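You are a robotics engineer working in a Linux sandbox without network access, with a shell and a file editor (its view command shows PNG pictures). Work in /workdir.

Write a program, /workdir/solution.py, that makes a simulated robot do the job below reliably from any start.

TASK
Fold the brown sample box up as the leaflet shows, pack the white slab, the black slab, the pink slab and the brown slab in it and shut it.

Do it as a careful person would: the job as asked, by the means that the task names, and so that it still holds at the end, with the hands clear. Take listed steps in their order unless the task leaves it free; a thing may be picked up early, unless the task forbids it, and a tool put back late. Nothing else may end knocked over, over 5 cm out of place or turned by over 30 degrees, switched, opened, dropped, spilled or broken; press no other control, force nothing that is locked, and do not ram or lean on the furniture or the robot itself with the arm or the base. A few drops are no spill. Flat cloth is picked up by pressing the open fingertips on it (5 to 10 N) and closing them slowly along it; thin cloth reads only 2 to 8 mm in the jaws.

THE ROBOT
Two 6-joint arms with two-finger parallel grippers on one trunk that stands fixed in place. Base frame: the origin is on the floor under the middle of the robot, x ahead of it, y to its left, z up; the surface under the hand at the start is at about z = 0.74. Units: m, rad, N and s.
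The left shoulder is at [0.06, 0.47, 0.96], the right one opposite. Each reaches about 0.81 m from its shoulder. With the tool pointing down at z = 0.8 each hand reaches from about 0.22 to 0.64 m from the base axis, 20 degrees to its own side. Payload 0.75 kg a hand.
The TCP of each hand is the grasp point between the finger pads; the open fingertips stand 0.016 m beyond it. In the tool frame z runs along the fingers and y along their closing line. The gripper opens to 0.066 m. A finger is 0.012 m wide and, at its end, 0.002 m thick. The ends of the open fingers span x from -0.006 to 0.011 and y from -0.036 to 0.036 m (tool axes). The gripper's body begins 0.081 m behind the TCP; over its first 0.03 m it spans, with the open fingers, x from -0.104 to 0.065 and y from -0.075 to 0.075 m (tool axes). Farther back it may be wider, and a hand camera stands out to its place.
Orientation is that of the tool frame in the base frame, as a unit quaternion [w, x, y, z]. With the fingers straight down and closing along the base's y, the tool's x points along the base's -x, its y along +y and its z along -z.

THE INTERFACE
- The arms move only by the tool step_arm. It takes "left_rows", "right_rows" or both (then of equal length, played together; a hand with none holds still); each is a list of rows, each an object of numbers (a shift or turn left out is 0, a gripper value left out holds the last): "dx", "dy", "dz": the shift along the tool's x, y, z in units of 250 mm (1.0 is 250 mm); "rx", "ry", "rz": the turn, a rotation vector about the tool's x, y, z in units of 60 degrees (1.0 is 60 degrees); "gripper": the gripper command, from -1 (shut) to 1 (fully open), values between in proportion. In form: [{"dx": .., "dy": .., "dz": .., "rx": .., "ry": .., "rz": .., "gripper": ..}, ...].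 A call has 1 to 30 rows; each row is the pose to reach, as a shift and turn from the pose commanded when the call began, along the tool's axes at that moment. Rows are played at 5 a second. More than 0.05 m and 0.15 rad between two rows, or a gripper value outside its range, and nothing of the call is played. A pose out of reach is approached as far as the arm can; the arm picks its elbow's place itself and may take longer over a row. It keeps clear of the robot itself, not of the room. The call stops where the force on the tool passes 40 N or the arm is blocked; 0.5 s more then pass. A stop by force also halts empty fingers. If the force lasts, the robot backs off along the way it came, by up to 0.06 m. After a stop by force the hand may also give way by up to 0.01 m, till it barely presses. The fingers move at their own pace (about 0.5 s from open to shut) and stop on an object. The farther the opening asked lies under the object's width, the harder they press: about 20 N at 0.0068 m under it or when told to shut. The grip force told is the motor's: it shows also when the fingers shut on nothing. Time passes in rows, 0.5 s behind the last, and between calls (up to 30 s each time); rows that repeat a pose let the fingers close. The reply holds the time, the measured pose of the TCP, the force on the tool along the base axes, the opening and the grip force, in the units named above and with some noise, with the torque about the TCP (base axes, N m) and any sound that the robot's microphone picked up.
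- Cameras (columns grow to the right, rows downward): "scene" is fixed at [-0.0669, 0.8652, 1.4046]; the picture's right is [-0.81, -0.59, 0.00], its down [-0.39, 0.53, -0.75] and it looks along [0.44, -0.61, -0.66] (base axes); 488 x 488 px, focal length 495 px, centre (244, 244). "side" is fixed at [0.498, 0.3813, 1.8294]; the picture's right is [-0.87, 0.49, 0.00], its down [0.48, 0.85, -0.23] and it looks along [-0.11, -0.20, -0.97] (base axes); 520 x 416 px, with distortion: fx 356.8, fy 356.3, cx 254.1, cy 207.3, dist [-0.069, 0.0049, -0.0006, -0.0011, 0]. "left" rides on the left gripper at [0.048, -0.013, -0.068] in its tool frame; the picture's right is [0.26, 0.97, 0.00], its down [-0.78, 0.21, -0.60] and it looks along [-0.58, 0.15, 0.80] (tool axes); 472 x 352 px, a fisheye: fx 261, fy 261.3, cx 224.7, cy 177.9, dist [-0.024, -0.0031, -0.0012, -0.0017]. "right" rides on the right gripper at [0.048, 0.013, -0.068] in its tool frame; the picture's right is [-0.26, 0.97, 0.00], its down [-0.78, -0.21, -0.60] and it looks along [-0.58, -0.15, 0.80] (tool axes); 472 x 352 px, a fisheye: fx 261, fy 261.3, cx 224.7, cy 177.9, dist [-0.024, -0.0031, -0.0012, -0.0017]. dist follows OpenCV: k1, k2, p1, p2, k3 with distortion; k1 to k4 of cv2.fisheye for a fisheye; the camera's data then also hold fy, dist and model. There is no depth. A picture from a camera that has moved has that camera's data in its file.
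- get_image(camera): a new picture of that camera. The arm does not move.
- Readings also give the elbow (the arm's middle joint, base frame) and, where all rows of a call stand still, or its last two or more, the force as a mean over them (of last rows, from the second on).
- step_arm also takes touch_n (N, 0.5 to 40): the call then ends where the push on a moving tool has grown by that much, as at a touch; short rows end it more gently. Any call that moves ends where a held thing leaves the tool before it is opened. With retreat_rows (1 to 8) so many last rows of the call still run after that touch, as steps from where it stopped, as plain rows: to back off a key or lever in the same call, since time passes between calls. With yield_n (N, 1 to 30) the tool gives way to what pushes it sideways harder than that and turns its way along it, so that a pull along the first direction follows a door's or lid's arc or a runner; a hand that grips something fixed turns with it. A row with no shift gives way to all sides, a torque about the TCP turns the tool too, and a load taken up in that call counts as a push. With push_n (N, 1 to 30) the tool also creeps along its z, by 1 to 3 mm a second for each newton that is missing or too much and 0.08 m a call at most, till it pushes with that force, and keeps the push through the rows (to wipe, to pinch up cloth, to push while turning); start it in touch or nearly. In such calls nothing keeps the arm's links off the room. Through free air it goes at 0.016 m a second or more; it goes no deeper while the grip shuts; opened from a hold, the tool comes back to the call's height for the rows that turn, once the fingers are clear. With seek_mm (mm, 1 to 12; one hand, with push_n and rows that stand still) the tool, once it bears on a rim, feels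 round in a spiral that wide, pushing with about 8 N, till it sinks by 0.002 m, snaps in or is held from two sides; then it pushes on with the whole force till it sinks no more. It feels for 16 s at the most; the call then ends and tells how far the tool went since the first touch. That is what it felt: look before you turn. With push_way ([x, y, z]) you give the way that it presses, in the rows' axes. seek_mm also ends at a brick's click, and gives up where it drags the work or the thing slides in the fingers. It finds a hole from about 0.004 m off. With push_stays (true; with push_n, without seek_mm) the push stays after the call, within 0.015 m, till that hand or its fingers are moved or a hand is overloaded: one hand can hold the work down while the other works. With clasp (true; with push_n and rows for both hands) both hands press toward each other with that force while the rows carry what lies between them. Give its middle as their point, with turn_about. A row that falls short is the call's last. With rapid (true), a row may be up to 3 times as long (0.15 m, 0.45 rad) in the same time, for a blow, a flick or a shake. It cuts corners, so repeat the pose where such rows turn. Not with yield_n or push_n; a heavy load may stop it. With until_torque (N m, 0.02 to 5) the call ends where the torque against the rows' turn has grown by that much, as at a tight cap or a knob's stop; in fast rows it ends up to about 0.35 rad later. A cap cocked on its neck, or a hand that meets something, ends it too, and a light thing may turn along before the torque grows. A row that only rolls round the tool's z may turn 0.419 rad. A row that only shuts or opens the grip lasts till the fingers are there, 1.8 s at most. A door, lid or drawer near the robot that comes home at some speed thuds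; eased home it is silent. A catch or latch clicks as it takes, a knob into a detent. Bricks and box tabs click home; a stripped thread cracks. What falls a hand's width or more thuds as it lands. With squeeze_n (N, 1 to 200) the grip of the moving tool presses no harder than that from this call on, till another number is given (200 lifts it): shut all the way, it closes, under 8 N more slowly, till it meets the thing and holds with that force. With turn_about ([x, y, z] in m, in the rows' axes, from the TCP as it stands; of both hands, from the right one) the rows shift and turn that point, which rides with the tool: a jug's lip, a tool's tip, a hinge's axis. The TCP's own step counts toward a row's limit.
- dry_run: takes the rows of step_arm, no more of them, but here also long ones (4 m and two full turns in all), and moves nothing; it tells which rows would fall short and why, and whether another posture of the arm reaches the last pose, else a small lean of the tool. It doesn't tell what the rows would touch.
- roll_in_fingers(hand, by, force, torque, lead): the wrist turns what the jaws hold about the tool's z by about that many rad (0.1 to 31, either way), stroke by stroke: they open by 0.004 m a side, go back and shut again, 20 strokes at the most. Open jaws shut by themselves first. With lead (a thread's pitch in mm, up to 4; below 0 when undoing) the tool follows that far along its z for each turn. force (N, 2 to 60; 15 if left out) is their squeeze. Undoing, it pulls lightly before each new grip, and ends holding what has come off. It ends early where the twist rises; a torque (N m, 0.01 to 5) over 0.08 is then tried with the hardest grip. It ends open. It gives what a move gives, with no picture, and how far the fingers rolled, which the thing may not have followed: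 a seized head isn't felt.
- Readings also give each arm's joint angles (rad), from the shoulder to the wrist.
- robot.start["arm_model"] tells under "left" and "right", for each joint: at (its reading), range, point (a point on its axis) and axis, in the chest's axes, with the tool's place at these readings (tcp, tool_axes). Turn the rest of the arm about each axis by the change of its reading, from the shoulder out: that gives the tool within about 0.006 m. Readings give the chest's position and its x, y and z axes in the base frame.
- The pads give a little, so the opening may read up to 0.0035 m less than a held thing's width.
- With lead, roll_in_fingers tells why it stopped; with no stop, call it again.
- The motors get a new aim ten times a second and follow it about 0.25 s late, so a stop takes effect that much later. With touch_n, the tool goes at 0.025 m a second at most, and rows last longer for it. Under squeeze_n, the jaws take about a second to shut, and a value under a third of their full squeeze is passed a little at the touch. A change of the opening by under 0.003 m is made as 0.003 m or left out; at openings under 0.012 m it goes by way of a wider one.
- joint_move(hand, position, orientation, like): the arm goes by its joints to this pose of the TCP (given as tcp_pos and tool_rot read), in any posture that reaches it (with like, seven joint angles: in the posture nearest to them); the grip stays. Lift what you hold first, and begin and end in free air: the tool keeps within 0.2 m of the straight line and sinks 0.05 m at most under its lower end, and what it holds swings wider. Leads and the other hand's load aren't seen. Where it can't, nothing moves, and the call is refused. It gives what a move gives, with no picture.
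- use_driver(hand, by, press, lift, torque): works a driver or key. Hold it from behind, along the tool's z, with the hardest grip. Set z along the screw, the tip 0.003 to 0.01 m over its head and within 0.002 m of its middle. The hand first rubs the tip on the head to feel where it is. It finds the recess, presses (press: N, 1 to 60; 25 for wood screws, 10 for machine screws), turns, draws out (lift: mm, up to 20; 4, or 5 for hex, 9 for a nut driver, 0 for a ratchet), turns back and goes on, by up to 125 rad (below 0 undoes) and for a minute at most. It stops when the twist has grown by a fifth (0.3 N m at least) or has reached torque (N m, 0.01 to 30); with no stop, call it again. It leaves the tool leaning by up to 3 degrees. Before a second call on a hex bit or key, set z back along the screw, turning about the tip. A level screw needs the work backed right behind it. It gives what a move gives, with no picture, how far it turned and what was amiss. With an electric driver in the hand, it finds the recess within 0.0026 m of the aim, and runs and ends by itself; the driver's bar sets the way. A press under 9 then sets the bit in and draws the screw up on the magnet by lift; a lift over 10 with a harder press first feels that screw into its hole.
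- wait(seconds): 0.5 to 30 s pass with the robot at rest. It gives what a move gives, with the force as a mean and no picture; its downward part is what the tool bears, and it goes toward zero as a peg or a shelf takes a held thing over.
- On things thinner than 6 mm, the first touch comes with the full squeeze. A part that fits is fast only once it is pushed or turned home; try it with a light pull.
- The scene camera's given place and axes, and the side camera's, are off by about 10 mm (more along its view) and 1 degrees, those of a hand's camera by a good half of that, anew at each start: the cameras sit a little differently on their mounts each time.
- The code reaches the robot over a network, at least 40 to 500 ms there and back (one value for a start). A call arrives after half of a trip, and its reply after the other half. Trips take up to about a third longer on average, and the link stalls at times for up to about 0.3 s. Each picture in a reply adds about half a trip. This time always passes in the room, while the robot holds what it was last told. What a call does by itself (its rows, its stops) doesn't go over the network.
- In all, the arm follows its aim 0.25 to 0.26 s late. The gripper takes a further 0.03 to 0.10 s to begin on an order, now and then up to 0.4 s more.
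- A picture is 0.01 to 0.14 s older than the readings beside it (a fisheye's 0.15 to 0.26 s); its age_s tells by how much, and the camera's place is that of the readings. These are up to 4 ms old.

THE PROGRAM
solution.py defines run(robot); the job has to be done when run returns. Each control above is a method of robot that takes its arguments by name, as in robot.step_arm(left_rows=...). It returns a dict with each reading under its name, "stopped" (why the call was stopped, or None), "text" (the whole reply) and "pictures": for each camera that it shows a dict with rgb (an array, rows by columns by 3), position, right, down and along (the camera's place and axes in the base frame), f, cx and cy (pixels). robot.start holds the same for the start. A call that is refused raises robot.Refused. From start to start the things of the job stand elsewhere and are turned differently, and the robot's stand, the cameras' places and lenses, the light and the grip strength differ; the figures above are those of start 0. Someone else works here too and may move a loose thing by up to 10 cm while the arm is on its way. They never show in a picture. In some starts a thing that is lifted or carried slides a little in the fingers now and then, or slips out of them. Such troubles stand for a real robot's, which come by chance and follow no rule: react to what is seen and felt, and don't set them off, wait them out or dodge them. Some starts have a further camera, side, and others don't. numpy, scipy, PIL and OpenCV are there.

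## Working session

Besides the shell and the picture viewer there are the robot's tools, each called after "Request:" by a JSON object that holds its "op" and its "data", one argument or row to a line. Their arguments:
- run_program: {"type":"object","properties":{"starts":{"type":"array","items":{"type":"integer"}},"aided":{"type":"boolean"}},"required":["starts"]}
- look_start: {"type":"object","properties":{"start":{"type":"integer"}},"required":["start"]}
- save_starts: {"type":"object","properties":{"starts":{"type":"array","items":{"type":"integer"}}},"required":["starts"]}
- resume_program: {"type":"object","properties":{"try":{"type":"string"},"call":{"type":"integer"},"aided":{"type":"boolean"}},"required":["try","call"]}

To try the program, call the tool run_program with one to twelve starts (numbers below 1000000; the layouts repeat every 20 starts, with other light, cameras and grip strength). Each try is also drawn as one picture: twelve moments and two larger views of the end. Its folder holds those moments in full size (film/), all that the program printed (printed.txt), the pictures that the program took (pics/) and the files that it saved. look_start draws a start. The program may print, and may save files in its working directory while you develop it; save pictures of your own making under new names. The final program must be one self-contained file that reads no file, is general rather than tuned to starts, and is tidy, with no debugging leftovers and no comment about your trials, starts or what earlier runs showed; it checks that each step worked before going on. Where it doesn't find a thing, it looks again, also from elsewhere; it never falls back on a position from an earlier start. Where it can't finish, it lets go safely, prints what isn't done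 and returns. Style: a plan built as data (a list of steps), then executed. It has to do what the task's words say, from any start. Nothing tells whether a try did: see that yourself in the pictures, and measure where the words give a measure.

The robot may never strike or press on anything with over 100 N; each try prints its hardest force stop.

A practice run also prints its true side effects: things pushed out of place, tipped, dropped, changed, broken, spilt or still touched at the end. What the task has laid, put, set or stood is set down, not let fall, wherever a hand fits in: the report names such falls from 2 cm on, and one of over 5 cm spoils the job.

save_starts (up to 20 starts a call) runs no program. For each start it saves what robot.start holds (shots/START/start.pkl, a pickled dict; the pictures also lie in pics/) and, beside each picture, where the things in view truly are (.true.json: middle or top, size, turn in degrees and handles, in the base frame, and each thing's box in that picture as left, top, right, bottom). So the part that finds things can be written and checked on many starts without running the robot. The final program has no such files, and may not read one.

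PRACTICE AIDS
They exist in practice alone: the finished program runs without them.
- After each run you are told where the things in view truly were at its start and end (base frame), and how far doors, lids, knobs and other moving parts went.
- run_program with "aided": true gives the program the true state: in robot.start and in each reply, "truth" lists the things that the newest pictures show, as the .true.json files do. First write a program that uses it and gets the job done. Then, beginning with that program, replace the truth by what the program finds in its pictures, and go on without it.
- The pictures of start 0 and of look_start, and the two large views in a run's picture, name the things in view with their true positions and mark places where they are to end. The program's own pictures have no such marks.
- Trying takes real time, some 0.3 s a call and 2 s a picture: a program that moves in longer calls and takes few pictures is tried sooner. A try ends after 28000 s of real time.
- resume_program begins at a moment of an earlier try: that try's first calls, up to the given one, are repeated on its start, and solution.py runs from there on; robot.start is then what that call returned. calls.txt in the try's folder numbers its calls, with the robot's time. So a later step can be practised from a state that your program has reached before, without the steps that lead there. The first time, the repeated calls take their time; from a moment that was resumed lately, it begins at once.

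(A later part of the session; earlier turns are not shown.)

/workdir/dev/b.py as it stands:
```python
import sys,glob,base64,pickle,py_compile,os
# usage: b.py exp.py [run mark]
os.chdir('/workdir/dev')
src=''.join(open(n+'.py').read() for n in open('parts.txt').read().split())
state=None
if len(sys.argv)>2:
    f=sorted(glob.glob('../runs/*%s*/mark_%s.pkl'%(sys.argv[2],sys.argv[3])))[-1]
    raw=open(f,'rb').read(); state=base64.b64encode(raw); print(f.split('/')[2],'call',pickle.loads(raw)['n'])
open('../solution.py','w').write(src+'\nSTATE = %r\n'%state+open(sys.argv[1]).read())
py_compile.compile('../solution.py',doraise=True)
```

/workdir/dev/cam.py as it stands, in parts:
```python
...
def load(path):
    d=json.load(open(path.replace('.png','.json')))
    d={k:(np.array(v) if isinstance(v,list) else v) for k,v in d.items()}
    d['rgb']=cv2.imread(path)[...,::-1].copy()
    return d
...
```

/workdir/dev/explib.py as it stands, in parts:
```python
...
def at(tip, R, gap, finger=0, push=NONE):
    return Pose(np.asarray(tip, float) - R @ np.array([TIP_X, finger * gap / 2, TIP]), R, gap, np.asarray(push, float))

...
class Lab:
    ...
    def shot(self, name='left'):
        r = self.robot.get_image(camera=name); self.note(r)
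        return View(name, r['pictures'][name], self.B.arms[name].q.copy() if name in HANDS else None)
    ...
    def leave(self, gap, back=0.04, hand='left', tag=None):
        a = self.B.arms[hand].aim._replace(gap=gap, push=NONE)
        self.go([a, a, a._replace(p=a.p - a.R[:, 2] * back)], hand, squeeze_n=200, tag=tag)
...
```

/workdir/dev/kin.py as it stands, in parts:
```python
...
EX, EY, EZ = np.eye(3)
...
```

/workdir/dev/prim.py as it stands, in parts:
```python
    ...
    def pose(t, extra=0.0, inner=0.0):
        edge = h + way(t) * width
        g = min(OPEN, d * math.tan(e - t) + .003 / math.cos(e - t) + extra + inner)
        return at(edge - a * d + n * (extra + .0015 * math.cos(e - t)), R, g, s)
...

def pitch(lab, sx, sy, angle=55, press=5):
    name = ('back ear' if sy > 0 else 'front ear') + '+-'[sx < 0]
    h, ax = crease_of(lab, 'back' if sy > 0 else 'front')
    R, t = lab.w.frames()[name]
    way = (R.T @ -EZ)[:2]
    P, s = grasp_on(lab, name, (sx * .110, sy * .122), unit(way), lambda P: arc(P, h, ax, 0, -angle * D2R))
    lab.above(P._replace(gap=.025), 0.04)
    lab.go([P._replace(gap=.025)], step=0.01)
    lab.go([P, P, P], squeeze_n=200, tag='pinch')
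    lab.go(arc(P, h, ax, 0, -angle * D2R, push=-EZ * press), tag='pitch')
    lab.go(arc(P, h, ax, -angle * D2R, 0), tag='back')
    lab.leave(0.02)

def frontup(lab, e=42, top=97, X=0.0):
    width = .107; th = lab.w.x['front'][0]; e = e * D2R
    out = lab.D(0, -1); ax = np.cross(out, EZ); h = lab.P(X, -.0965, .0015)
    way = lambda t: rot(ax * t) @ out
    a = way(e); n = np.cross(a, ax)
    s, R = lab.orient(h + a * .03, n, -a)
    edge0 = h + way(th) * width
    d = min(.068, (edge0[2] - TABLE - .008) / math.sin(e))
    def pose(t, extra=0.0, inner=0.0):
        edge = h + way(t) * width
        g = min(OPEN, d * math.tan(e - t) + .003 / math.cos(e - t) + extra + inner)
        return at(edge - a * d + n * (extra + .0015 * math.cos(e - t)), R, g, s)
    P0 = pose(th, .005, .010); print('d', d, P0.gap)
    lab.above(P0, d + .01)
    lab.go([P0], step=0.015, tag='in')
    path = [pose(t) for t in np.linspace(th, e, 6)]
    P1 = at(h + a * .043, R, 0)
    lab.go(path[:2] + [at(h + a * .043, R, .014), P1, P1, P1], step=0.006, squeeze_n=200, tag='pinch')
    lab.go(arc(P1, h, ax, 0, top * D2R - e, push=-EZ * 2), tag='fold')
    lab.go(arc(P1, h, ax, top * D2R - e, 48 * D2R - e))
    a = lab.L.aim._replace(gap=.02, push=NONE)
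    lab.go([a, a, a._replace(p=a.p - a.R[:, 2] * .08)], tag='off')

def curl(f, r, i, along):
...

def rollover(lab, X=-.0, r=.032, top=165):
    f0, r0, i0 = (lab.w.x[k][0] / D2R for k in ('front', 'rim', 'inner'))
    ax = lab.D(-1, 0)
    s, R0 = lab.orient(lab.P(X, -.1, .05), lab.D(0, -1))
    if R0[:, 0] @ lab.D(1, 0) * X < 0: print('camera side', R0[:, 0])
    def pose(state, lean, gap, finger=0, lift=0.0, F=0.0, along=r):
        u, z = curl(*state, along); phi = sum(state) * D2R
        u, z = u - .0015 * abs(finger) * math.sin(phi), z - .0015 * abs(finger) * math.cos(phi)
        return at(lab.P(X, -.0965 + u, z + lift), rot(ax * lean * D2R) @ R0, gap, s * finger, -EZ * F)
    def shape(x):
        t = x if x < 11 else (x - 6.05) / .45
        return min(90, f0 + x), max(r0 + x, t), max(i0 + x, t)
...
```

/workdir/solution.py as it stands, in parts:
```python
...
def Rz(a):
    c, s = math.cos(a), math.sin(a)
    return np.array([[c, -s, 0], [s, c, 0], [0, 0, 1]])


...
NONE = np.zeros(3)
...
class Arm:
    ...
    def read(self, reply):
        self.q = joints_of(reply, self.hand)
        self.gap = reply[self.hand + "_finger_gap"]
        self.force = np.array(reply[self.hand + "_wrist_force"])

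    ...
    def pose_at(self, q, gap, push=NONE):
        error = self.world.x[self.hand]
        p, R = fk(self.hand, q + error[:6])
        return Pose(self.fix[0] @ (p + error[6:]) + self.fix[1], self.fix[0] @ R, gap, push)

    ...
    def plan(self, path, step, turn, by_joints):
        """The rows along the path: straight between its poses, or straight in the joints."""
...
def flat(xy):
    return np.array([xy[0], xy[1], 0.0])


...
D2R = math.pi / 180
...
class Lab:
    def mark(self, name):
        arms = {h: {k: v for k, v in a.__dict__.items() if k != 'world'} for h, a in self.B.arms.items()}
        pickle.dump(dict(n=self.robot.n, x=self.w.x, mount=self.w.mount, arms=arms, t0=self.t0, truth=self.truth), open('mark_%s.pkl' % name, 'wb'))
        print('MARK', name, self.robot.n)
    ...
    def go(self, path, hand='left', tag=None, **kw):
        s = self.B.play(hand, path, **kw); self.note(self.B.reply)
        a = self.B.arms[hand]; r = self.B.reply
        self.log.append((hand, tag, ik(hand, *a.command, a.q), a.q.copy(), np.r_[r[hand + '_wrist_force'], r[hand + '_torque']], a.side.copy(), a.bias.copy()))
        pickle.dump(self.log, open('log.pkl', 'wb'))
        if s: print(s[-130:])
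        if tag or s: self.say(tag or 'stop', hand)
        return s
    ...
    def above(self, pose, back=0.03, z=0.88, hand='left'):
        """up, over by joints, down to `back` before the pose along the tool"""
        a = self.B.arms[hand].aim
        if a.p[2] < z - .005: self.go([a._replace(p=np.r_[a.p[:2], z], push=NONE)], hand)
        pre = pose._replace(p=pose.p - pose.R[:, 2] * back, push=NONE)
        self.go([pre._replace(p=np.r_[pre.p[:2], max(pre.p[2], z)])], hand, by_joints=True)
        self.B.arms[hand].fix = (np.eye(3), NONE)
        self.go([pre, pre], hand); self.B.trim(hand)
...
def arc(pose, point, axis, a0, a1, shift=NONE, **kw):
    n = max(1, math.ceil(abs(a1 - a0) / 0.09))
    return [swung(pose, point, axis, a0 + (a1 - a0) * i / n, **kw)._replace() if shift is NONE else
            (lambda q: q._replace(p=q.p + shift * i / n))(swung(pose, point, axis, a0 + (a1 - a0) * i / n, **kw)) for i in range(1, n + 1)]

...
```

Request:
{"op": "resume_program", "data": {
  "try": "020_start11",
  "call": 172,
  "aided": true
}}

```text
start 11: the program crashed; ended at 395 s after 0 calls; force stops 0; side effects: none; picture: runs/021_start11/film.png
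truly, at the start (base frame, m): brown sample box middle [0.375, 0.269, 0.741], turned 1.0 degrees; white slab middle [0.456, -0.212, 0.759], turned 10.0 degrees; brown sample box inside top [0.375, 0.271, 0.743], turned 1.0 degrees; black slab middle [0.545, -0.199, 0.759], turned 5.0 degrees; pink slab middle [0.441, -0.108, 0.759], turned 7.0 degrees; brown slab middle [0.53, -0.095, 0.759], turned 12.0 degrees; sample job board middle [0.493, -0.154, 0.744], turned 8.0 degrees; brown sample box inner wall middle [0.379, 0.09, 0.741], turned to 0.0 degrees (shut 90.0, open 0.0); brown sample box front wall middle [0.378, 0.147, 0.741], turned to -0.0 degrees (shut 90.0, open 0.0); brown sample box left side middle [0.257, 0.266, 0.741], turned to 0.0 degrees (shut 90.0, open 0.0); brown sample box wall top middle [0.378, 0.118, 0.741], turned to -0.0 degrees (shut 90.0, open 0.0); brown sample box left front ear middle [0.261, 0.144, 0.741], turned to -0.0 degrees (shut 90.0, open 0.0); brown sample box right side middle [0.492, 0.272, 0.741], turned to 0.0 degrees (shut 90.0, open 0.0); brown sample box right front ear middle [0.495, 0.15, 0.741], turned to -0.0 degrees (shut 90.0, open 0.0); brown sample box back wall middle [0.371, 0.391, 0.741], turned to -0.0 degrees (shut 90.0, open 0.0); brown sample box left back ear middle [0.255, 0.388, 0.741], turned to 0.0 degrees (shut 90.0, open 0.0)
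truly, at the end (base frame, m): brown sample box middle [0.403, 0.324, 0.742], turned 8.0 degrees; white slab middle [0.456, -0.212, 0.759], turned 10.0 degrees; brown sample box inside top [0.402, 0.326, 0.743], turned 8.0 degrees; black slab middle [0.545, -0.199, 0.759], turned 5.0 degrees; pink slab middle [0.441, -0.108, 0.759], turned 7.0 degrees; brown slab middle [0.53, -0.095, 0.759], turned 12.0 degrees; brown sample box right front ear middle [0.485, 0.236, 0.773], turned to 80.2 degrees (shut 90.0, open 0.0); brown sample box left front ear middle [0.349, 0.217, 0.772], turned to 79.6 degrees (shut 90.0, open 0.0); brown sample box front wall middle [0.42, 0.205, 0.752], turned to 23.6 degrees (shut 90.0, open 0.0); brown sample box wall top middle [0.423, 0.179, 0.763], turned to 0.5 degrees (shut 90.0, open 0.0); brown sample box inner wall middle [0.427, 0.153, 0.775], turned to 0.1 degrees (shut 90.0, open 0.0); brown sample box right side middle [0.499, 0.338, 0.767], turned to 77.6 degrees (shut 90.0, open 0.0); brown sample box left side middle [0.307, 0.31, 0.767], turned to 79.0 degrees (shut 90.0, open 0.0); brown sample box right back ear middle [0.458, 0.429, 0.773], turned to 83.0 degrees (shut 90.0, open 0.0); brown sample box left back ear middle [0.321, 0.41, 0.772], turned to 82.6 degrees (shut 90.0, open 0.0); brown sample box back wall middle [0.385, 0.445, 0.742], turned to -0.1 degrees (shut 90.0, open 0.0)
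truly, parts that move: brown sample box inner wall turns from 90 (shut) to 0 (open) degrees: 0 at the start, 0 to 0.1 on the way, 0.1 at the end; brown sample box front wall turns from 90 (shut) to 0 (open) degrees: -0 at the start, -0 to 53 on the way, 23.6 at the end; brown sample box left side turns from 90 (shut) to 0 (open) degrees: 0 at the start, 0 to 80.5 on the way, 79 at the end; brown sample box wall top turns from 90 (shut) to 0 (open) degrees: -0 at the start, -0 to 0.5 on the way, 0.5 at the end; brown sample box left front ear turns from 90 (shut) to 0 (open) degrees: -0 at the start, -7 to 153 on the way, 79.6 at the end; brown sample box right side turns from 90 (shut) to 0 (open) degrees: 0 at the start, 0 to 78.9 on the way, 77.6 at the end; brown sample box right front ear turns from 90 (shut) to 0 (open) degrees: -0 at the start, -0 to 149.9 on the way, 80.2 at the end; brown sample box back wall turns from 90 (shut) to 0 (open) degrees: -0 at the start, -2.6 to 0.7 on the way, -0.1 at the end
d 0.05430531220402697 0.036226608377848815
Traceback (most recent call last):
  File "solution.py", line 894, in run
    frontup(lab); lab.look(0, -.05, .2); lab.mark('g')
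    ~~~~~~~^^^^^
  File "solution.py", line 843, in frontup
    lab.above(P0, d + .01)
    ~~~~~~~~~^^^^^^^^^^^^^
  File "solution.py", line 687, in above
    self.go([pre._replace(p=np.r_[pre.p[:2], max(pre.p[2], z)])], hand, by_joints=True)
    ~~~~~~~^^^^^^^^^^^^^^^^^^^^^^^^^^^^^^^^^^^^^^^^^^^^^^^^^^^^^^^^^^^^^^^^^^^^^^^^^^^^
  File "solution.py", line 634, in go
    s = self.B.play(hand, path, **kw); self.note(self.B.reply)
  File "solution.py", line 237, in play
    plan = arm.plan(path, step, turn, by_joints)
  File "solution.py", line 201, in plan
    for pose, q in zip(path, [self.solve(pose, np.zeros(6)) for pose in path] if by_joints else self.follow(path)):
                              ~~~~~~~~~~^^^^^^^^^^^^^^^^^^^
  File "solution.py", line 167, in solve
    raise Failed("the %s hand cannot reach %s" % (self.hand, pose.p.round(3)))
<run_path>.Failed: the left hand cannot reach [0.4 0.1 0.9]
```

```bash
cd /workdir/dev && cat > dry.py <<'E'
# kinematic dry run of ../solution.py (built with a mark): checks reach and gripper-body clearances
import sys,pickle,numpy as np,os
os.chdir('/tmp')
G={}; exec(compile(open('/workdir/solution.py').read(),'solution.py','exec'),G)
start=pickle.load(open('/workdir/shots/11/start.pkl','rb'))
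class R:
    Refused=Exception
    def __init__(s): s.start=start
    def wait(s,**k): return start
def play(self,hand,path,step=.025,turn=.11,by_joints=False,**o):
    arm=self.arms[hand]; plan=arm.plan(path,step,turn,by_joints)
    lo,xm,xM,reach,q4=9,9,0,0,9
    for row in plan:
        P=arm.pose_at(row.q,row.gap)
        c=np.array([[x,y,z] for x in(-.104,.065) for y in(-.075,.075) for z in(-.081,-.111)])@P.R.T+P.p
        lo=min(lo,c[:,2].min()-.74); xM=max(xM,c[:,0].max())
        if (c[:,2]<.86).any(): xm=min(xm,c[c[:,2]<.86,0].min())
        reach=max(reach,np.linalg.norm(P.p-P.R[:,2]*.1997-G['SHOULDER'][hand])); q4=min(q4,abs(row.q[4]))
    arm.aim_q,arm.grip,arm.push,arm.side,arm.command=plan[-1]; arm.q=arm.aim_q.copy(); arm.gap=arm.grip if arm.grip>0 else .045
    self.info='rows %d low %d xmin %d xmax %d reach %d q4min %.2f q %s'%(len(plan),lo*1000,min(xm,.999)*1000,xM*1000,reach*1000,q4,np.degrees(arm.q).round().astype(int))
    if lo<.01 or xm<.19 or reach>.59 or len(plan)>45 or '-v' in sys.argv: print('   !',self.info)
G['Body'].play=play
L=G['Lab']
L.say=lambda s,tag,hand='left': print(tag,s.B.info)
L.shot=lambda s,*a,**k: None
L.see=lambda s,*a,**k: 1
L.relocate=lambda s: None
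L.mark=lambda s,n: None
def look(s,X=0,Y=0,Z=.16,yaw=0): s.above(G['Pose'](s.P(X,Y,Z),G['Rz'](s.w.x['box'][2]+yaw)@G['DOWN'],.066),0)
L.look=look
G['run'](R())
E
python3 - <<'E'
s=open('prim.py').read()
s=s.replace("def pitch(lab, sx, sy, angle=55, press=5):","""def carry_to(lab, goal):
    a = lab.L.aim; b = lab.w.x['box']; M = Rz(goal[2] - b[2])
    lab.go([a._replace(p=flat(goal) + M @ (a.p - flat(b)), R=M @ a.R, push=NONE)], step=.012, turn=.05, tag='carry')
    lab.w.x['box'] = np.array(goal, float)

def pitch(lab, sx, sy, angle=55, press=5, goal=None):""")
s=s.replace("""    lab.go(arc(P, h, ax, -angle * D2R, 0), tag='back')
""","""    lab.go(arc(P, h, ax, -angle * D2R, 0), tag='back')
    if goal is not None: carry_to(lab, goal)
    lab.w.x['back' if sy > 0 else 'front'] = np.array([.55 * (angle - 13) * D2R])
""")
s=s.replace("""a.R[:, 2] * .08)], tag='off')
""","""a.R[:, 2] * .07)], tag='off')
    lab.w.x['front'] = np.array([45 * D2R])
""")
open('prim.py','w').write(s)
E
cat > exp.py <<'E'
def run(robot):
    lab = Lab(robot)
    pitch(lab, -1, -1, angle=58, goal=[.36, .36, -.05]); lab.look(0, -.05); lab.mark('f')
    frontup(lab); lab.look(0, -.05, .2); lab.mark('g')
    rollover(lab); lab.look(0, -.02); lab.mark('h')
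E
python3 b.py exp.py 020 e && python3 dry.py
```

```text
020_start11 call 161
pinch rows 3 low 119 xmin 283 xmax 457 reach 387 q4min 0.73 q [-41  26 112   0  42 -40]
   ! rows 12 low -15 xmin 284 xmax 475 reach 560 q4min 0.83 q [-55  67  56  24 110 -56]
pitch rows 12 low -15 xmin 284 xmax 475 reach 560 q4min 0.83 q [-55  67  56  24 110 -56]
   ! rows 12 low -2 xmin 283 xmax 474 reach 548 q4min 0.73 q [-41  26 112   0  42 -40]
back rows 12 low -2 xmin 283 xmax 474 reach 548 q4min 0.73 q [-41  26 112   0  42 -40]
carry rows 7 low 119 xmin 211 xmax 450 reach 376 q4min 0.59 q [-43  17 129   0  34 -33]
d 0.057233358558950974 0.035912725858897744
in rows 5 low 25 xmin 281 xmax 458 reach 536 q4min 1.56 q [-55  53  78  25  89 -61]
pinch rows 9 low 23 xmin 283 xmax 459 reach 508 q4min 1.54 q [-54  49  82  26  88 -61]
fold rows 11 low 52 xmin 284 xmax 466 reach 480 q4min 0.64 q [-30  18 121 -12  37 -19]
off rows 5 low 55 xmin 282 xmax 459 reach 514 q4min 1.43 q [-56  44  75  22  94 -58]
pinch rows 3 low 81 xmin 282 xmax 457 reach 510 q4min 1.63 q [-56  47  77  23  93 -59]
curl rows 27 low 33 xmin 282 xmax 469 reach 502 q4min 0.69 q [  2  35 128 -81  70  72]
(np.float64(71.0), np.float64(44.33333333333333), np.float64(44.33333333333333))
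open rows 2 low 30 xmin 299 xmax 469 reach 318 q4min 1.19 q [  2  35 128 -80  68  72]
pivot rows 6 low 39 xmin 300 xmax 470 reach 313 q4min 0.73 q [ -9  18 130 -58  42  40]
pivot2 rows 11 low 102 xmin 299 xmax 469 reach 373 q4min 0.62 q [-37  20 115  13  52 -43]
close rows 5 low 127 xmin 999 xmax 466 reach 380 q4min 0.92 q [-38  22 113  13  53 -45]
swap rows 8 low 118 xmin 299 xmax 468 reach 368 q4min 0.62 q [-19  15 127 -35  35  11]
wide rows 6 low 119 xmin 299 xmax 468 reach 331 q4min 0.62 q [-23  15 125 -33  36   5]
down rows 4 low 131 xmin 999 xmax 467 reach 361 q4min 0.62 q [-34  20 118  -2  40 -31]
squeeze rows 9 low 119 xmin 289 xmax 465 reach 361 q4min 0.65 q [-34  23 118  -2  37 -31]
off rows 4 low 119 xmin 289 xmax 465 reach 366 q4min 0.65 q [-34  16 117  -2  46 -31]
```

```bash
cd /workdir/dev && sed -i 's/angle=58/angle=55/' exp.py && python3 b.py exp.py 020 e
```

```text
020_start11 call 161
```

Request:
{"op": "resume_program", "data": {
  "try": "020_start11",
  "call": 161,
  "aided": true
}}

```text
start 11: the program ran to its end; ended at 464 s after 43 calls; force stops 0; side effects: none; picture: runs/022_start11/film.png
truly, at the start (base frame, m): brown sample box middle [0.375, 0.269, 0.741], turned 1.0 degrees; white slab middle [0.456, -0.212, 0.759], turned 10.0 degrees; brown sample box inside top [0.375, 0.271, 0.743], turned 1.0 degrees; black slab middle [0.545, -0.199, 0.759], turned 5.0 degrees; pink slab middle [0.441, -0.108, 0.759], turned 7.0 degrees; brown slab middle [0.53, -0.095, 0.759], turned 12.0 degrees; sample job board middle [0.493, -0.154, 0.744], turned 8.0 degrees; brown sample box inner wall middle [0.379, 0.09, 0.741], turned to 0.0 degrees (shut 90.0, open 0.0); brown sample box front wall middle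 [0.378, 0.147, 0.741], turned to -0.0 degrees (shut 90.0, open 0.0); brown sample box left side middle [0.257, 0.266, 0.741], turned to 0.0 degrees (shut 90.0, open 0.0); brown sample box wall top middle [0.378, 0.118, 0.741], turned to -0.0 degrees (shut 90.0, open 0.0); brown sample box left front ear middle [0.261, 0.144, 0.741], turned to -0.0 degrees (shut 90.0, open 0.0); brown sample box right side middle [0.492, 0.272, 0.741], turned to 0.0 degrees (shut 90.0, open 0.0); brown sample box right front ear middle [0.495, 0.15, 0.741], turned to -0.0 degrees (shut 90.0, open 0.0); brown sample box back wall middle [0.371, 0.391, 0.741], turned to -0.0 degrees (shut 90.0, open 0.0); brown sample box left back ear middle [0.255, 0.388, 0.741], turned to 0.0 degrees (shut 90.0, open 0.0)
truly, at the end (base frame, m): brown sample box middle [0.367, 0.401, 0.742], turned 0.0 degrees; white slab middle [0.456, -0.212, 0.759], turned 10.0 degrees; brown sample box inside top [0.367, 0.403, 0.743], turned 0.0 degrees; black slab middle [0.545, -0.199, 0.759], turned 5.0 degrees; pink slab middle [0.441, -0.108, 0.759], turned 7.0 degrees; brown slab middle [0.53, -0.095, 0.759], turned 12.0 degrees; brown sample box inner wall middle [0.366, 0.264, 0.805], turned to 47.7 degrees (shut 90.0, open 0.0); brown sample box wall top middle [0.366, 0.264, 0.778], turned to 4.9 degrees (shut 90.0, open 0.0); brown sample box left front ear middle [0.298, 0.301, 0.772], turned to 74.4 degrees (shut 90.0, open 0.0); brown sample box right front ear middle [0.434, 0.303, 0.772], turned to 80.6 degrees (shut 90.0, open 0.0); brown sample box front wall middle [0.367, 0.286, 0.759], turned to 41.6 degrees (shut 90.0, open 0.0); brown sample box left side middle [0.271, 0.402, 0.767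], turned to 78.7 degrees (shut 90.0, open 0.0); brown sample box right side middle [0.463, 0.401, 0.767], turned to 80.3 degrees (shut 90.0, open 0.0); brown sample box left back ear middle [0.299, 0.499, 0.772], turned to 82.1 degrees (shut 90.0, open 0.0); brown sample box right back ear middle [0.436, 0.498, 0.771], turned to 82.4 degrees (shut 90.0, open 0.0); brown sample box back wall middle [0.368, 0.524, 0.742], turned to -0.1 degrees (shut 90.0, open 0.0)
truly, parts that move: brown sample box inner wall turns from 90 (shut) to 0 (open) degrees: 0 at the start, 0 to 88.7 on the way, 47.7 at the end; brown sample box front wall turns from 90 (shut) to 0 (open) degrees: -0 at the start, -0 to 91.2 on the way, 41.6 at the end; brown sample box left side turns from 90 (shut) to 0 (open) degrees: 0 at the start, 0 to 80.5 on the way, 78.7 at the end; brown sample box wall top turns from 90 (shut) to 0 (open) degrees: -0 at the start, -0 to 20.8 on the way, 4.9 at the end; brown sample box left front ear turns from 90 (shut) to 0 (open) degrees: -0 at the start, -7 to 153 on the way, 74.4 at the end; brown sample box right side turns from 90 (shut) to 0 (open) degrees: 0 at the start, 0 to 80.3 on the way, 80.3 at the end; brown sample box right front ear turns from 90 (shut) to 0 (open) degrees: -0 at the start, -0 to 149.9 on the way, 80.6 at the end; brown sample box back wall turns from 90 (shut) to 0 (open) degrees: -0 at the start, -2.5 to 0.7 on the way, -0.1 at the end
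 e[-1  2  3] r[ 0.6 -0.3 -0.1] F[ 7 -5  2] g2.4/33 | box 365,364,741 y-3 t0 S-=76 S+=77 FE-=90 FE+=90 BE-=82 BE+=82 FW=89 WT=6 IW=1 FLAP=0 W-=1 W+=1 
off      e[ 0  3 -3] r[0.4 0.4 0.3] F[-10  14   3] g20.2/0 | box 365,362,742 y-2 t0 S-=76 S+=77 FE-=81 FE+=81 BE-=82 BE+=82 FW=43 WT=1 IW=1 FLAP=0 W-=1 W+=1 
look     e[-2  1  0] r[ 0.5  0.  -0. ] F[12 -7  0] g66.0/0 | box 365,362,742 y-2 t0 S-=76 S+=77 FE-=81 FE+=81 BE-=82 BE+=82 FW=43 WT=1 IW=1 FLAP=0 W-=1 W+=1 
MARK g 184
pinch    e[-2  3 -4] r[ 0.6  0.2 -0.1] F[ 10 -17  -1] g1.8/33 | box 365,362,742 y-2 t0 S-=76 S+=77 FE-=81 FE+=81 BE-=82 BE+=82 FW=43 WT=1 IW=0 FLAP=0 W-=1 W+=1 
curl     e[0 1 3] r[ 1.  -0.9 -0.2] F[-8 -1  8] g1.8/33 | box 366,349,743 y-1 t1 S-=76 S+=77 FE-=93 FE+=94 BE-=82 BE+=82 FW=91 WT=13 IW=55 BW=0 FLAP=0 W-=1 W+=1 
(np.float64(70.7), np.float64(46.55555555555555), np.float64(46.55555555555555))
open     e[1 3 0] r[ 1.1 -0.8 -0.2] F[-7 -1 13] g14.8/4 | box 366,351,741 y-1 t0 S-=77 S+=77 FE-=92 FE+=92 BE-=82 BE+=82 FW=90 WT=16 IW=56 FLAP=0 W-=1 W+=1 
pivot    e[1 2 2] r[ 0.5 -0.7 -0.2] F[-2 -1 -2] g23.4/2 | box 365,352,741 y-1 t0 S-=78 S+=78 FE-=93 FE+=93 BE-=82 BE+=82 FW=91 WT=16 IW=67 FLAP=0 W-=1 W+=1 
pivot2   e[ 0 -3  3] r[-0.3 -0.3  0.3] F[-9  4 10] g29.2/0 | box 365,353,741 y-1 t0 S-=79 S+=79 FE-=92 FE+=92 BE-=82 BE+=82 FW=90 WT=15 IW=81 FLAP=0 W-=1 W+=1 
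close    e[-1  3 -1] r[0.3 0.1 0.5] F[-9 10  6] g0.0/26 | box 364,352,741 y-2 t0 S-=79 S+=79 FE-=89 FE+=89 BE-=82 BE+=82 FW=88 WT=15 IW=88 FLAP=0 W-=1 W+=1 
swap     e[-3  3 -3] r[ 1.3  0.1 -0.5] F[ 8 -4  2] g0.0/26 | box 364,351,741 y-2 t0 S-=80 S+=80 FE-=92 FE+=92 BE-=82 BE+=82 FW=90 WT=14 IW=88 FLAP=0 W-=1 W+=1 
wide     e[-2  3 -2] r[ 1.1  0.1 -0.5] F[-2  1 -8] g60.4/0 | box 364,354,742 y-2 t0 S-=79 S+=80 FE-=81 FE+=81 BE-=82 BE+=82 FW=57 WT=9 IW=63 FLAP=0 W-=1 W+=1 
down     e[-3  3 -3] r[0.6 0.4 0.4] F[-10   7   3] g54.2/0 | box 365,393,742 y-2 t0 S-=79 S+=80 FE-=74 FE+=81 BE-=82 BE+=82 FW=36 WT=6 IW=54 BW=0 FLAP=0 W-=1 W+=1 
squeeze  e[3 2 5] r[ 0.2 -0.8  0.4] F[-10   9  14] g13.0/33 | box 367,402,742 y0 t0 S-=78 S+=80 FE-=74 FE+=80 BE-=82 BE+=82 FW=41 WT=20 IW=48 BW=0 FLAP=0 W-=1 W+=1 
off      e[-1  1  0] r[ 0.3 -0.2  0.1] F[ -2   0 -10] g30.0/0 | box 367,401,742 y0 t0 S-=78 S+=80 FE-=74 FE+=80 BE-=82 BE+=82 FW=41 WT=4 IW=47 BW=0 FLAP=0 W-=1 W+=1 
look     e[-1  2  2] r[ 0.5 -0.2 -0.1] F[12 -5 -4] g66.0/0 | box 367,401,742 y0 t0 S-=78 S+=80 FE-=74 FE+=80 BE-=82 BE+=82 FW=41 WT=4 IW=47 BW=0 FLAP=0 W-=1 W+=1 
MARK h 204
```

```bash
cd /workdir/dev && python3 - <<'E'
s=open('prim.py').read()
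old=s[s.index("    def shape(x):"):]
new='''    keys = np.array([(f0, r0, i0), (88, max(r0, 8), max(i0, 25)), (90, 13, 60)])
    states = [a + (b - a) * t for a, b in zip(keys, keys[1:]) for t in np.linspace(0, 1, 8)]
    P0 = pose(states[0], sum(states[0]) - 90, .024)
    lab.above(P0, .035)
    lab.go([P0], step=.01)
    lab.go([P0._replace(gap=0)] * 3, squeeze_n=200, tag='pinch')
    lab.go([pose(st, sum(st) - 90, 0) for st in states[1:]], tag='curl')
    lab.go([pose((90, 14, 64), 70, .014, 1, F=4)] * 2)
    lab.go([pose((90, 15, 72), 35, .028, 1, F=5), pose((90, 16, 88), -12, .032, 1, F=6)], tag='pivot')
    lab.go([pose((90, 16, 88), -12, .0, 1, F=6)], step=.003)
    lab.go([pose((90, 16, 88), 22, .0, -1, F=6, along=r + .003)], tag='swap')
    lab.go([pose((90, 16, 88), 22, .055, -1, F=6, along=r + .003)], step=.003, tag='wide')
    lab.go([pose((90, 30, 90), 5, .05, -1, F=8, along=r + .003)], step=.004, tag='down')
    lab.go([pose((90, 50, 90), 0, .04, -1, F=8, along=r + .003)], step=.004, tag='down')
    lab.shot('left'); lab.mark('v')
    P = at(lab.P(X, -.093, .020), R0, 0, 0, -EZ * 2)
    lab.go([pose((90, 70, 90), 0, .022, -1, F=5, along=r + .003)], step=.004, tag='squeeze')
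    lab.go([P._replace(gap=.014), P, P, P], step=.004, tag='squeeze'); print(lab.B.reply['text'][-200:])
    lab.leave(.03, .05, tag='off')
'''
s=s.replace(old,new).replace("X=-.0, r=.032, top=165","X=-.0, r=.027")
open('prim.py','w').write(s)
E
cat > exp.py <<'E'
def run(robot):
    lab = Lab(robot)
    rollover(lab); lab.look(0, -.02); lab.mark('h')
E
python3 b.py exp.py 022 g && python3 dry.py | grep '!'
```

```text
022_start11 call 184
```

Request:
{"op": "resume_program", "data": {
  "try": "022_start11",
  "call": 184,
  "aided": true
}}

```text
start 11: the program ran to its end; ended at 465 s after 20 calls; force stops 0; side effects: none; picture: runs/023_start11/film.png
truly, at the start (base frame, m): brown sample box middle [0.375, 0.269, 0.741], turned 1.0 degrees; white slab middle [0.456, -0.212, 0.759], turned 10.0 degrees; brown sample box inside top [0.375, 0.271, 0.743], turned 1.0 degrees; black slab middle [0.545, -0.199, 0.759], turned 5.0 degrees; pink slab middle [0.441, -0.108, 0.759], turned 7.0 degrees; brown slab middle [0.53, -0.095, 0.759], turned 12.0 degrees; sample job board middle [0.493, -0.154, 0.744], turned 8.0 degrees; brown sample box inner wall middle [0.379, 0.09, 0.741], turned to 0.0 degrees (shut 90.0, open 0.0); brown sample box front wall middle [0.378, 0.147, 0.741], turned to -0.0 degrees (shut 90.0, open 0.0); brown sample box left side middle [0.257, 0.266, 0.741], turned to 0.0 degrees (shut 90.0, open 0.0); brown sample box wall top middle [0.378, 0.118, 0.741], turned to -0.0 degrees (shut 90.0, open 0.0); brown sample box left front ear middle [0.261, 0.144, 0.741], turned to -0.0 degrees (shut 90.0, open 0.0); brown sample box right side middle [0.492, 0.272, 0.741], turned to 0.0 degrees (shut 90.0,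 open 0.0); brown sample box right front ear middle [0.495, 0.15, 0.741], turned to -0.0 degrees (shut 90.0, open 0.0); brown sample box back wall middle [0.371, 0.391, 0.741], turned to -0.0 degrees (shut 90.0, open 0.0); brown sample box left back ear middle [0.255, 0.388, 0.741], turned to 0.0 degrees (shut 90.0, open 0.0)
truly, at the end (base frame, m): brown sample box middle [0.365, 0.354, 0.742], turned -1.0 degrees; white slab middle [0.456, -0.212, 0.759], turned 10.0 degrees; brown sample box inside top [0.365, 0.356, 0.743], turned -1.0 degrees; black slab middle [0.545, -0.199, 0.759], turned 5.0 degrees; pink slab middle [0.441, -0.108, 0.759], turned 7.0 degrees; brown slab middle [0.53, -0.095, 0.759], turned 12.0 degrees; brown sample box inner wall middle [0.363, 0.243, 0.803], turned to 69.1 degrees (shut 90.0, open 0.0); brown sample box right side middle [0.46, 0.352, 0.767], turned to 83.7 degrees (shut 90.0, open 0.0); brown sample box wall top middle [0.363, 0.224, 0.785], turned to 21.3 degrees (shut 90.0, open 0.0); brown sample box left side middle [0.269, 0.356, 0.767], turned to 79.2 degrees (shut 90.0, open 0.0); brown sample box left front ear middle [0.295, 0.258, 0.772], turned to 81.5 degrees (shut 90.0, open 0.0); brown sample box right front ear middle [0.429, 0.255, 0.77], turned to 82.4 degrees (shut 90.0, open 0.0); brown sample box front wall middle [0.363, 0.241, 0.762], turned to 51.5 degrees (shut 90.0, open 0.0); brown sample box left back ear middle [0.299, 0.452, 0.772], turned to 82.0 degrees (shut 90.0, open 0.0); brown sample box right back ear middle [0.434, 0.449, 0.77], turned to 82.3 degrees (shut 90.0, open 0.0); brown sample box back wall middle [0.368, 0.476, 0.742], turned to 0.0 degrees (shut 90.0, open 0.0)
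truly, parts that move: brown sample box inner wall turns from 90 (shut) to 0 (open) degrees: 0 at the start, 0 to 123.1 on the way, 69.1 at the end; brown sample box front wall turns from 90 (shut) to 0 (open) degrees: -0 at the start, -0 to 91.3 on the way, 51.5 at the end; brown sample box left side turns from 90 (shut) to 0 (open) degrees: 0 at the start, 0 to 87 on the way, 79.2 at the end; brown sample box wall top turns from 90 (shut) to 0 (open) degrees: -0 at the start, -0 to 42.5 on the way, 21.3 at the end; brown sample box left front ear turns from 90 (shut) to 0 (open) degrees: -0 at the start, -0 to 94.1 on the way, 81.5 at the end; brown sample box right side turns from 90 (shut) to 0 (open) degrees: 0 at the start, 0 to 87 on the way, 83.7 at the end; brown sample box right front ear turns from 90 (shut) to 0 (open) degrees: -0 at the start, -0 to 94.3 on the way, 82.4 at the end; brown sample box back wall turns from 90 (shut) to 0 (open) degrees: -0 at the start, -2.5 to 2 on the way, 0 at the end
pinch    e[ 0  3 -3] r[0.5 0.2 0.1] F[  7 -10  -1] g1.8/33 | box 365,362,742 y-2 t0 S-=76 S+=77 FE-=81 FE+=81 BE-=82 BE+=82 FW=43 WT=1 IW=0 FLAP=0 W-=1 W+=1 
curl     e[2 3 2] r[ 0.9 -0.9  0.1] F[-9 -3  8] g1.8/33 | box 366,365,744 y-1 t1 S-=76 S+=77 FE-=94 FE+=94 BE-=82 BE+=82 FW=91 WT=13 IW=54 BW=1 FLAP=0 W-=1 W+=1 
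pivot    e[3 1 5] r[-0.3 -0.9  0.6] F[-9  8 14] g31.8/0 | box 366,367,741 y-1 t0 S-=78 S+=78 FE-=89 FE+=89 BE-=82 BE+=82 FW=88 WT=15 IW=78 FLAP=0 W-=1 W+=1 
swap     e[1 3 0] r[ 1.1 -0.4 -0.6] F[ 2 -3  8] g0.0/26 | box 365,368,741 y-1 t0 S-=80 S+=80 FE-=92 FE+=92 BE-=82 BE+=82 FW=90 WT=15 IW=86 FLAP=0 W-=1 W+=1 
wide     e[-1  5 -2] r[ 1.2 -0.4 -0.8] F[-2  3 -6] g55.2/0 | box 364,368,741 y-1 t0 S-=80 S+=80 FE-=89 FE+=89 BE-=82 BE+=82 FW=88 WT=15 IW=90 FLAP=0 W-=1 W+=1 
down     e[0 5 0] r[ 0.8 -0.1 -0.2] F[-9  7  8] g49.2/0 | box 365,366,741 y-1 t0 S-=81 S+=81 FE-=89 FE+=89 BE-=82 BE+=82 FW=89 WT=16 IW=100 FLAP=0 W-=1 W+=1 
down     e[2 3 6] r[ 0.5 -0.3  0.4] F[-14  10  21] g40.0/2 | box 366,362,741 y-1 t0 S-=82 S+=82 FE-=89 FE+=89 BE-=82 BE+=82 FW=89 WT=18 IW=106 FLAP=0 W-=1 W+=1 
MARK v 197
squeeze  e[2 1 7] r[ 0.1 -0.9 -0.1] F[-3 -1 23] g26.4/27 | box 366,357,741 y-1 t0 S-=84 S+=84 FE-=89 FE+=89 BE-=82 BE+=82 FW=89 WT=23 IW=114 FLAP=0 W-=1 W+=1 
squeeze  e[ 4 -3  9] r[-0.4 -1.1  0.1] F[-10   5  19] g13.6/32 | box 367,356,741 y-1 t0 S-=86 S+=86 FE-=89 FE+=89 BE-=82 BE+=82 FW=90 WT=42 IW=123 FLAP=0 W-=1 W+=1 
a turn about the tool's z of: [3.491, -2.443]
chest position: [-0.0, -0.0001, 0.9599]
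chest axes: [[1.0, 0.0, 0.0003], [0.0, 1.0, 0.0001], [-0.0003, -0.0001, 1.0]]
stops so far: 1, the hardest at 40 N
off      e[1 0 0] r[ 0.5 -0.4 -0. ] F[-1  1 -9] g30.2/2 | box 365,348,774 y-1 t8 S-=87 S+=87 FE-=89 FE+=89 BE-=82 BE+=82 FW=87 WT=34 IW=108 BW=2 FLAP=0 W-=1 W+=1 
look     e[0 1 2] r[ 0.6 -0.4 -0. ] F[12 -6 -4] g65.6/0 | box 365,354,742 y-1 t0 S-=79 S+=83 FE-=81 FE+=82 BE-=82 BE+=82 FW=51 WT=21 IW=69 FLAP=0 W-=1 W+=1 
MARK h 204
```

```bash
cd /workdir; ls dev runs; wc -l dev/*.py
```

```text
dev:
007_start11.pkl
007_start4.pkl
all.py
armerr.py
armfit.py
avg.npz
b.py
b.sh
cam.py
chroma.py
dry.py
exp.py
exp_a.py
exp_b.py
exp_c.py
exp_d.py
exp_e.py
exp_f.py
exp_fric.py
exp_g.py
explib.py
fingfit.py
kin.py
lg.py
m.py
motion.py
motion_old.py
outline.py
parts.txt
prim.py
t_cal.py
t_start.py
t_top.py
vis0.py
vision.py

runs:
002_start0
003_start0
003_start1
004_start1
005_start1
006_start11
007_start11
007_start4
008_start11
009_start11
010_start11
011_start11
012_start11
013_start11
014_start11
015_start11
016_start11
017_start11
018_start11
019_start11
020_start11
021_start11
022_start11
023_start11
    4 dev/all.py
   54 dev/armerr.py
   16 dev/armfit.py
   10 dev/b.py
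   31 dev/cam.py
   15 dev/chroma.py
   31 dev/dry.py
    3 dev/exp.py
   30 dev/exp_a.py
   37 dev/exp_b.py
   17 dev/exp_c.py
   25 dev/exp_d.py
   25 dev/exp_e.py
   17 dev/exp_f.py
   34 dev/exp_fric.py
   14 dev/exp_g.py
  152 dev/explib.py
   38 dev/fingfit.py
   96 dev/kin.py
    6 dev/lg.py
   19 dev/m.py
  163 dev/motion.py
  114 dev/motion_old.py
   16 dev/outline.py
  158 dev/prim.py
   28 dev/t_cal.py
   13 dev/t_start.py
   12 dev/t_top.py
   92 dev/vis0.py
  324 dev/vision.py
 1594 total
```

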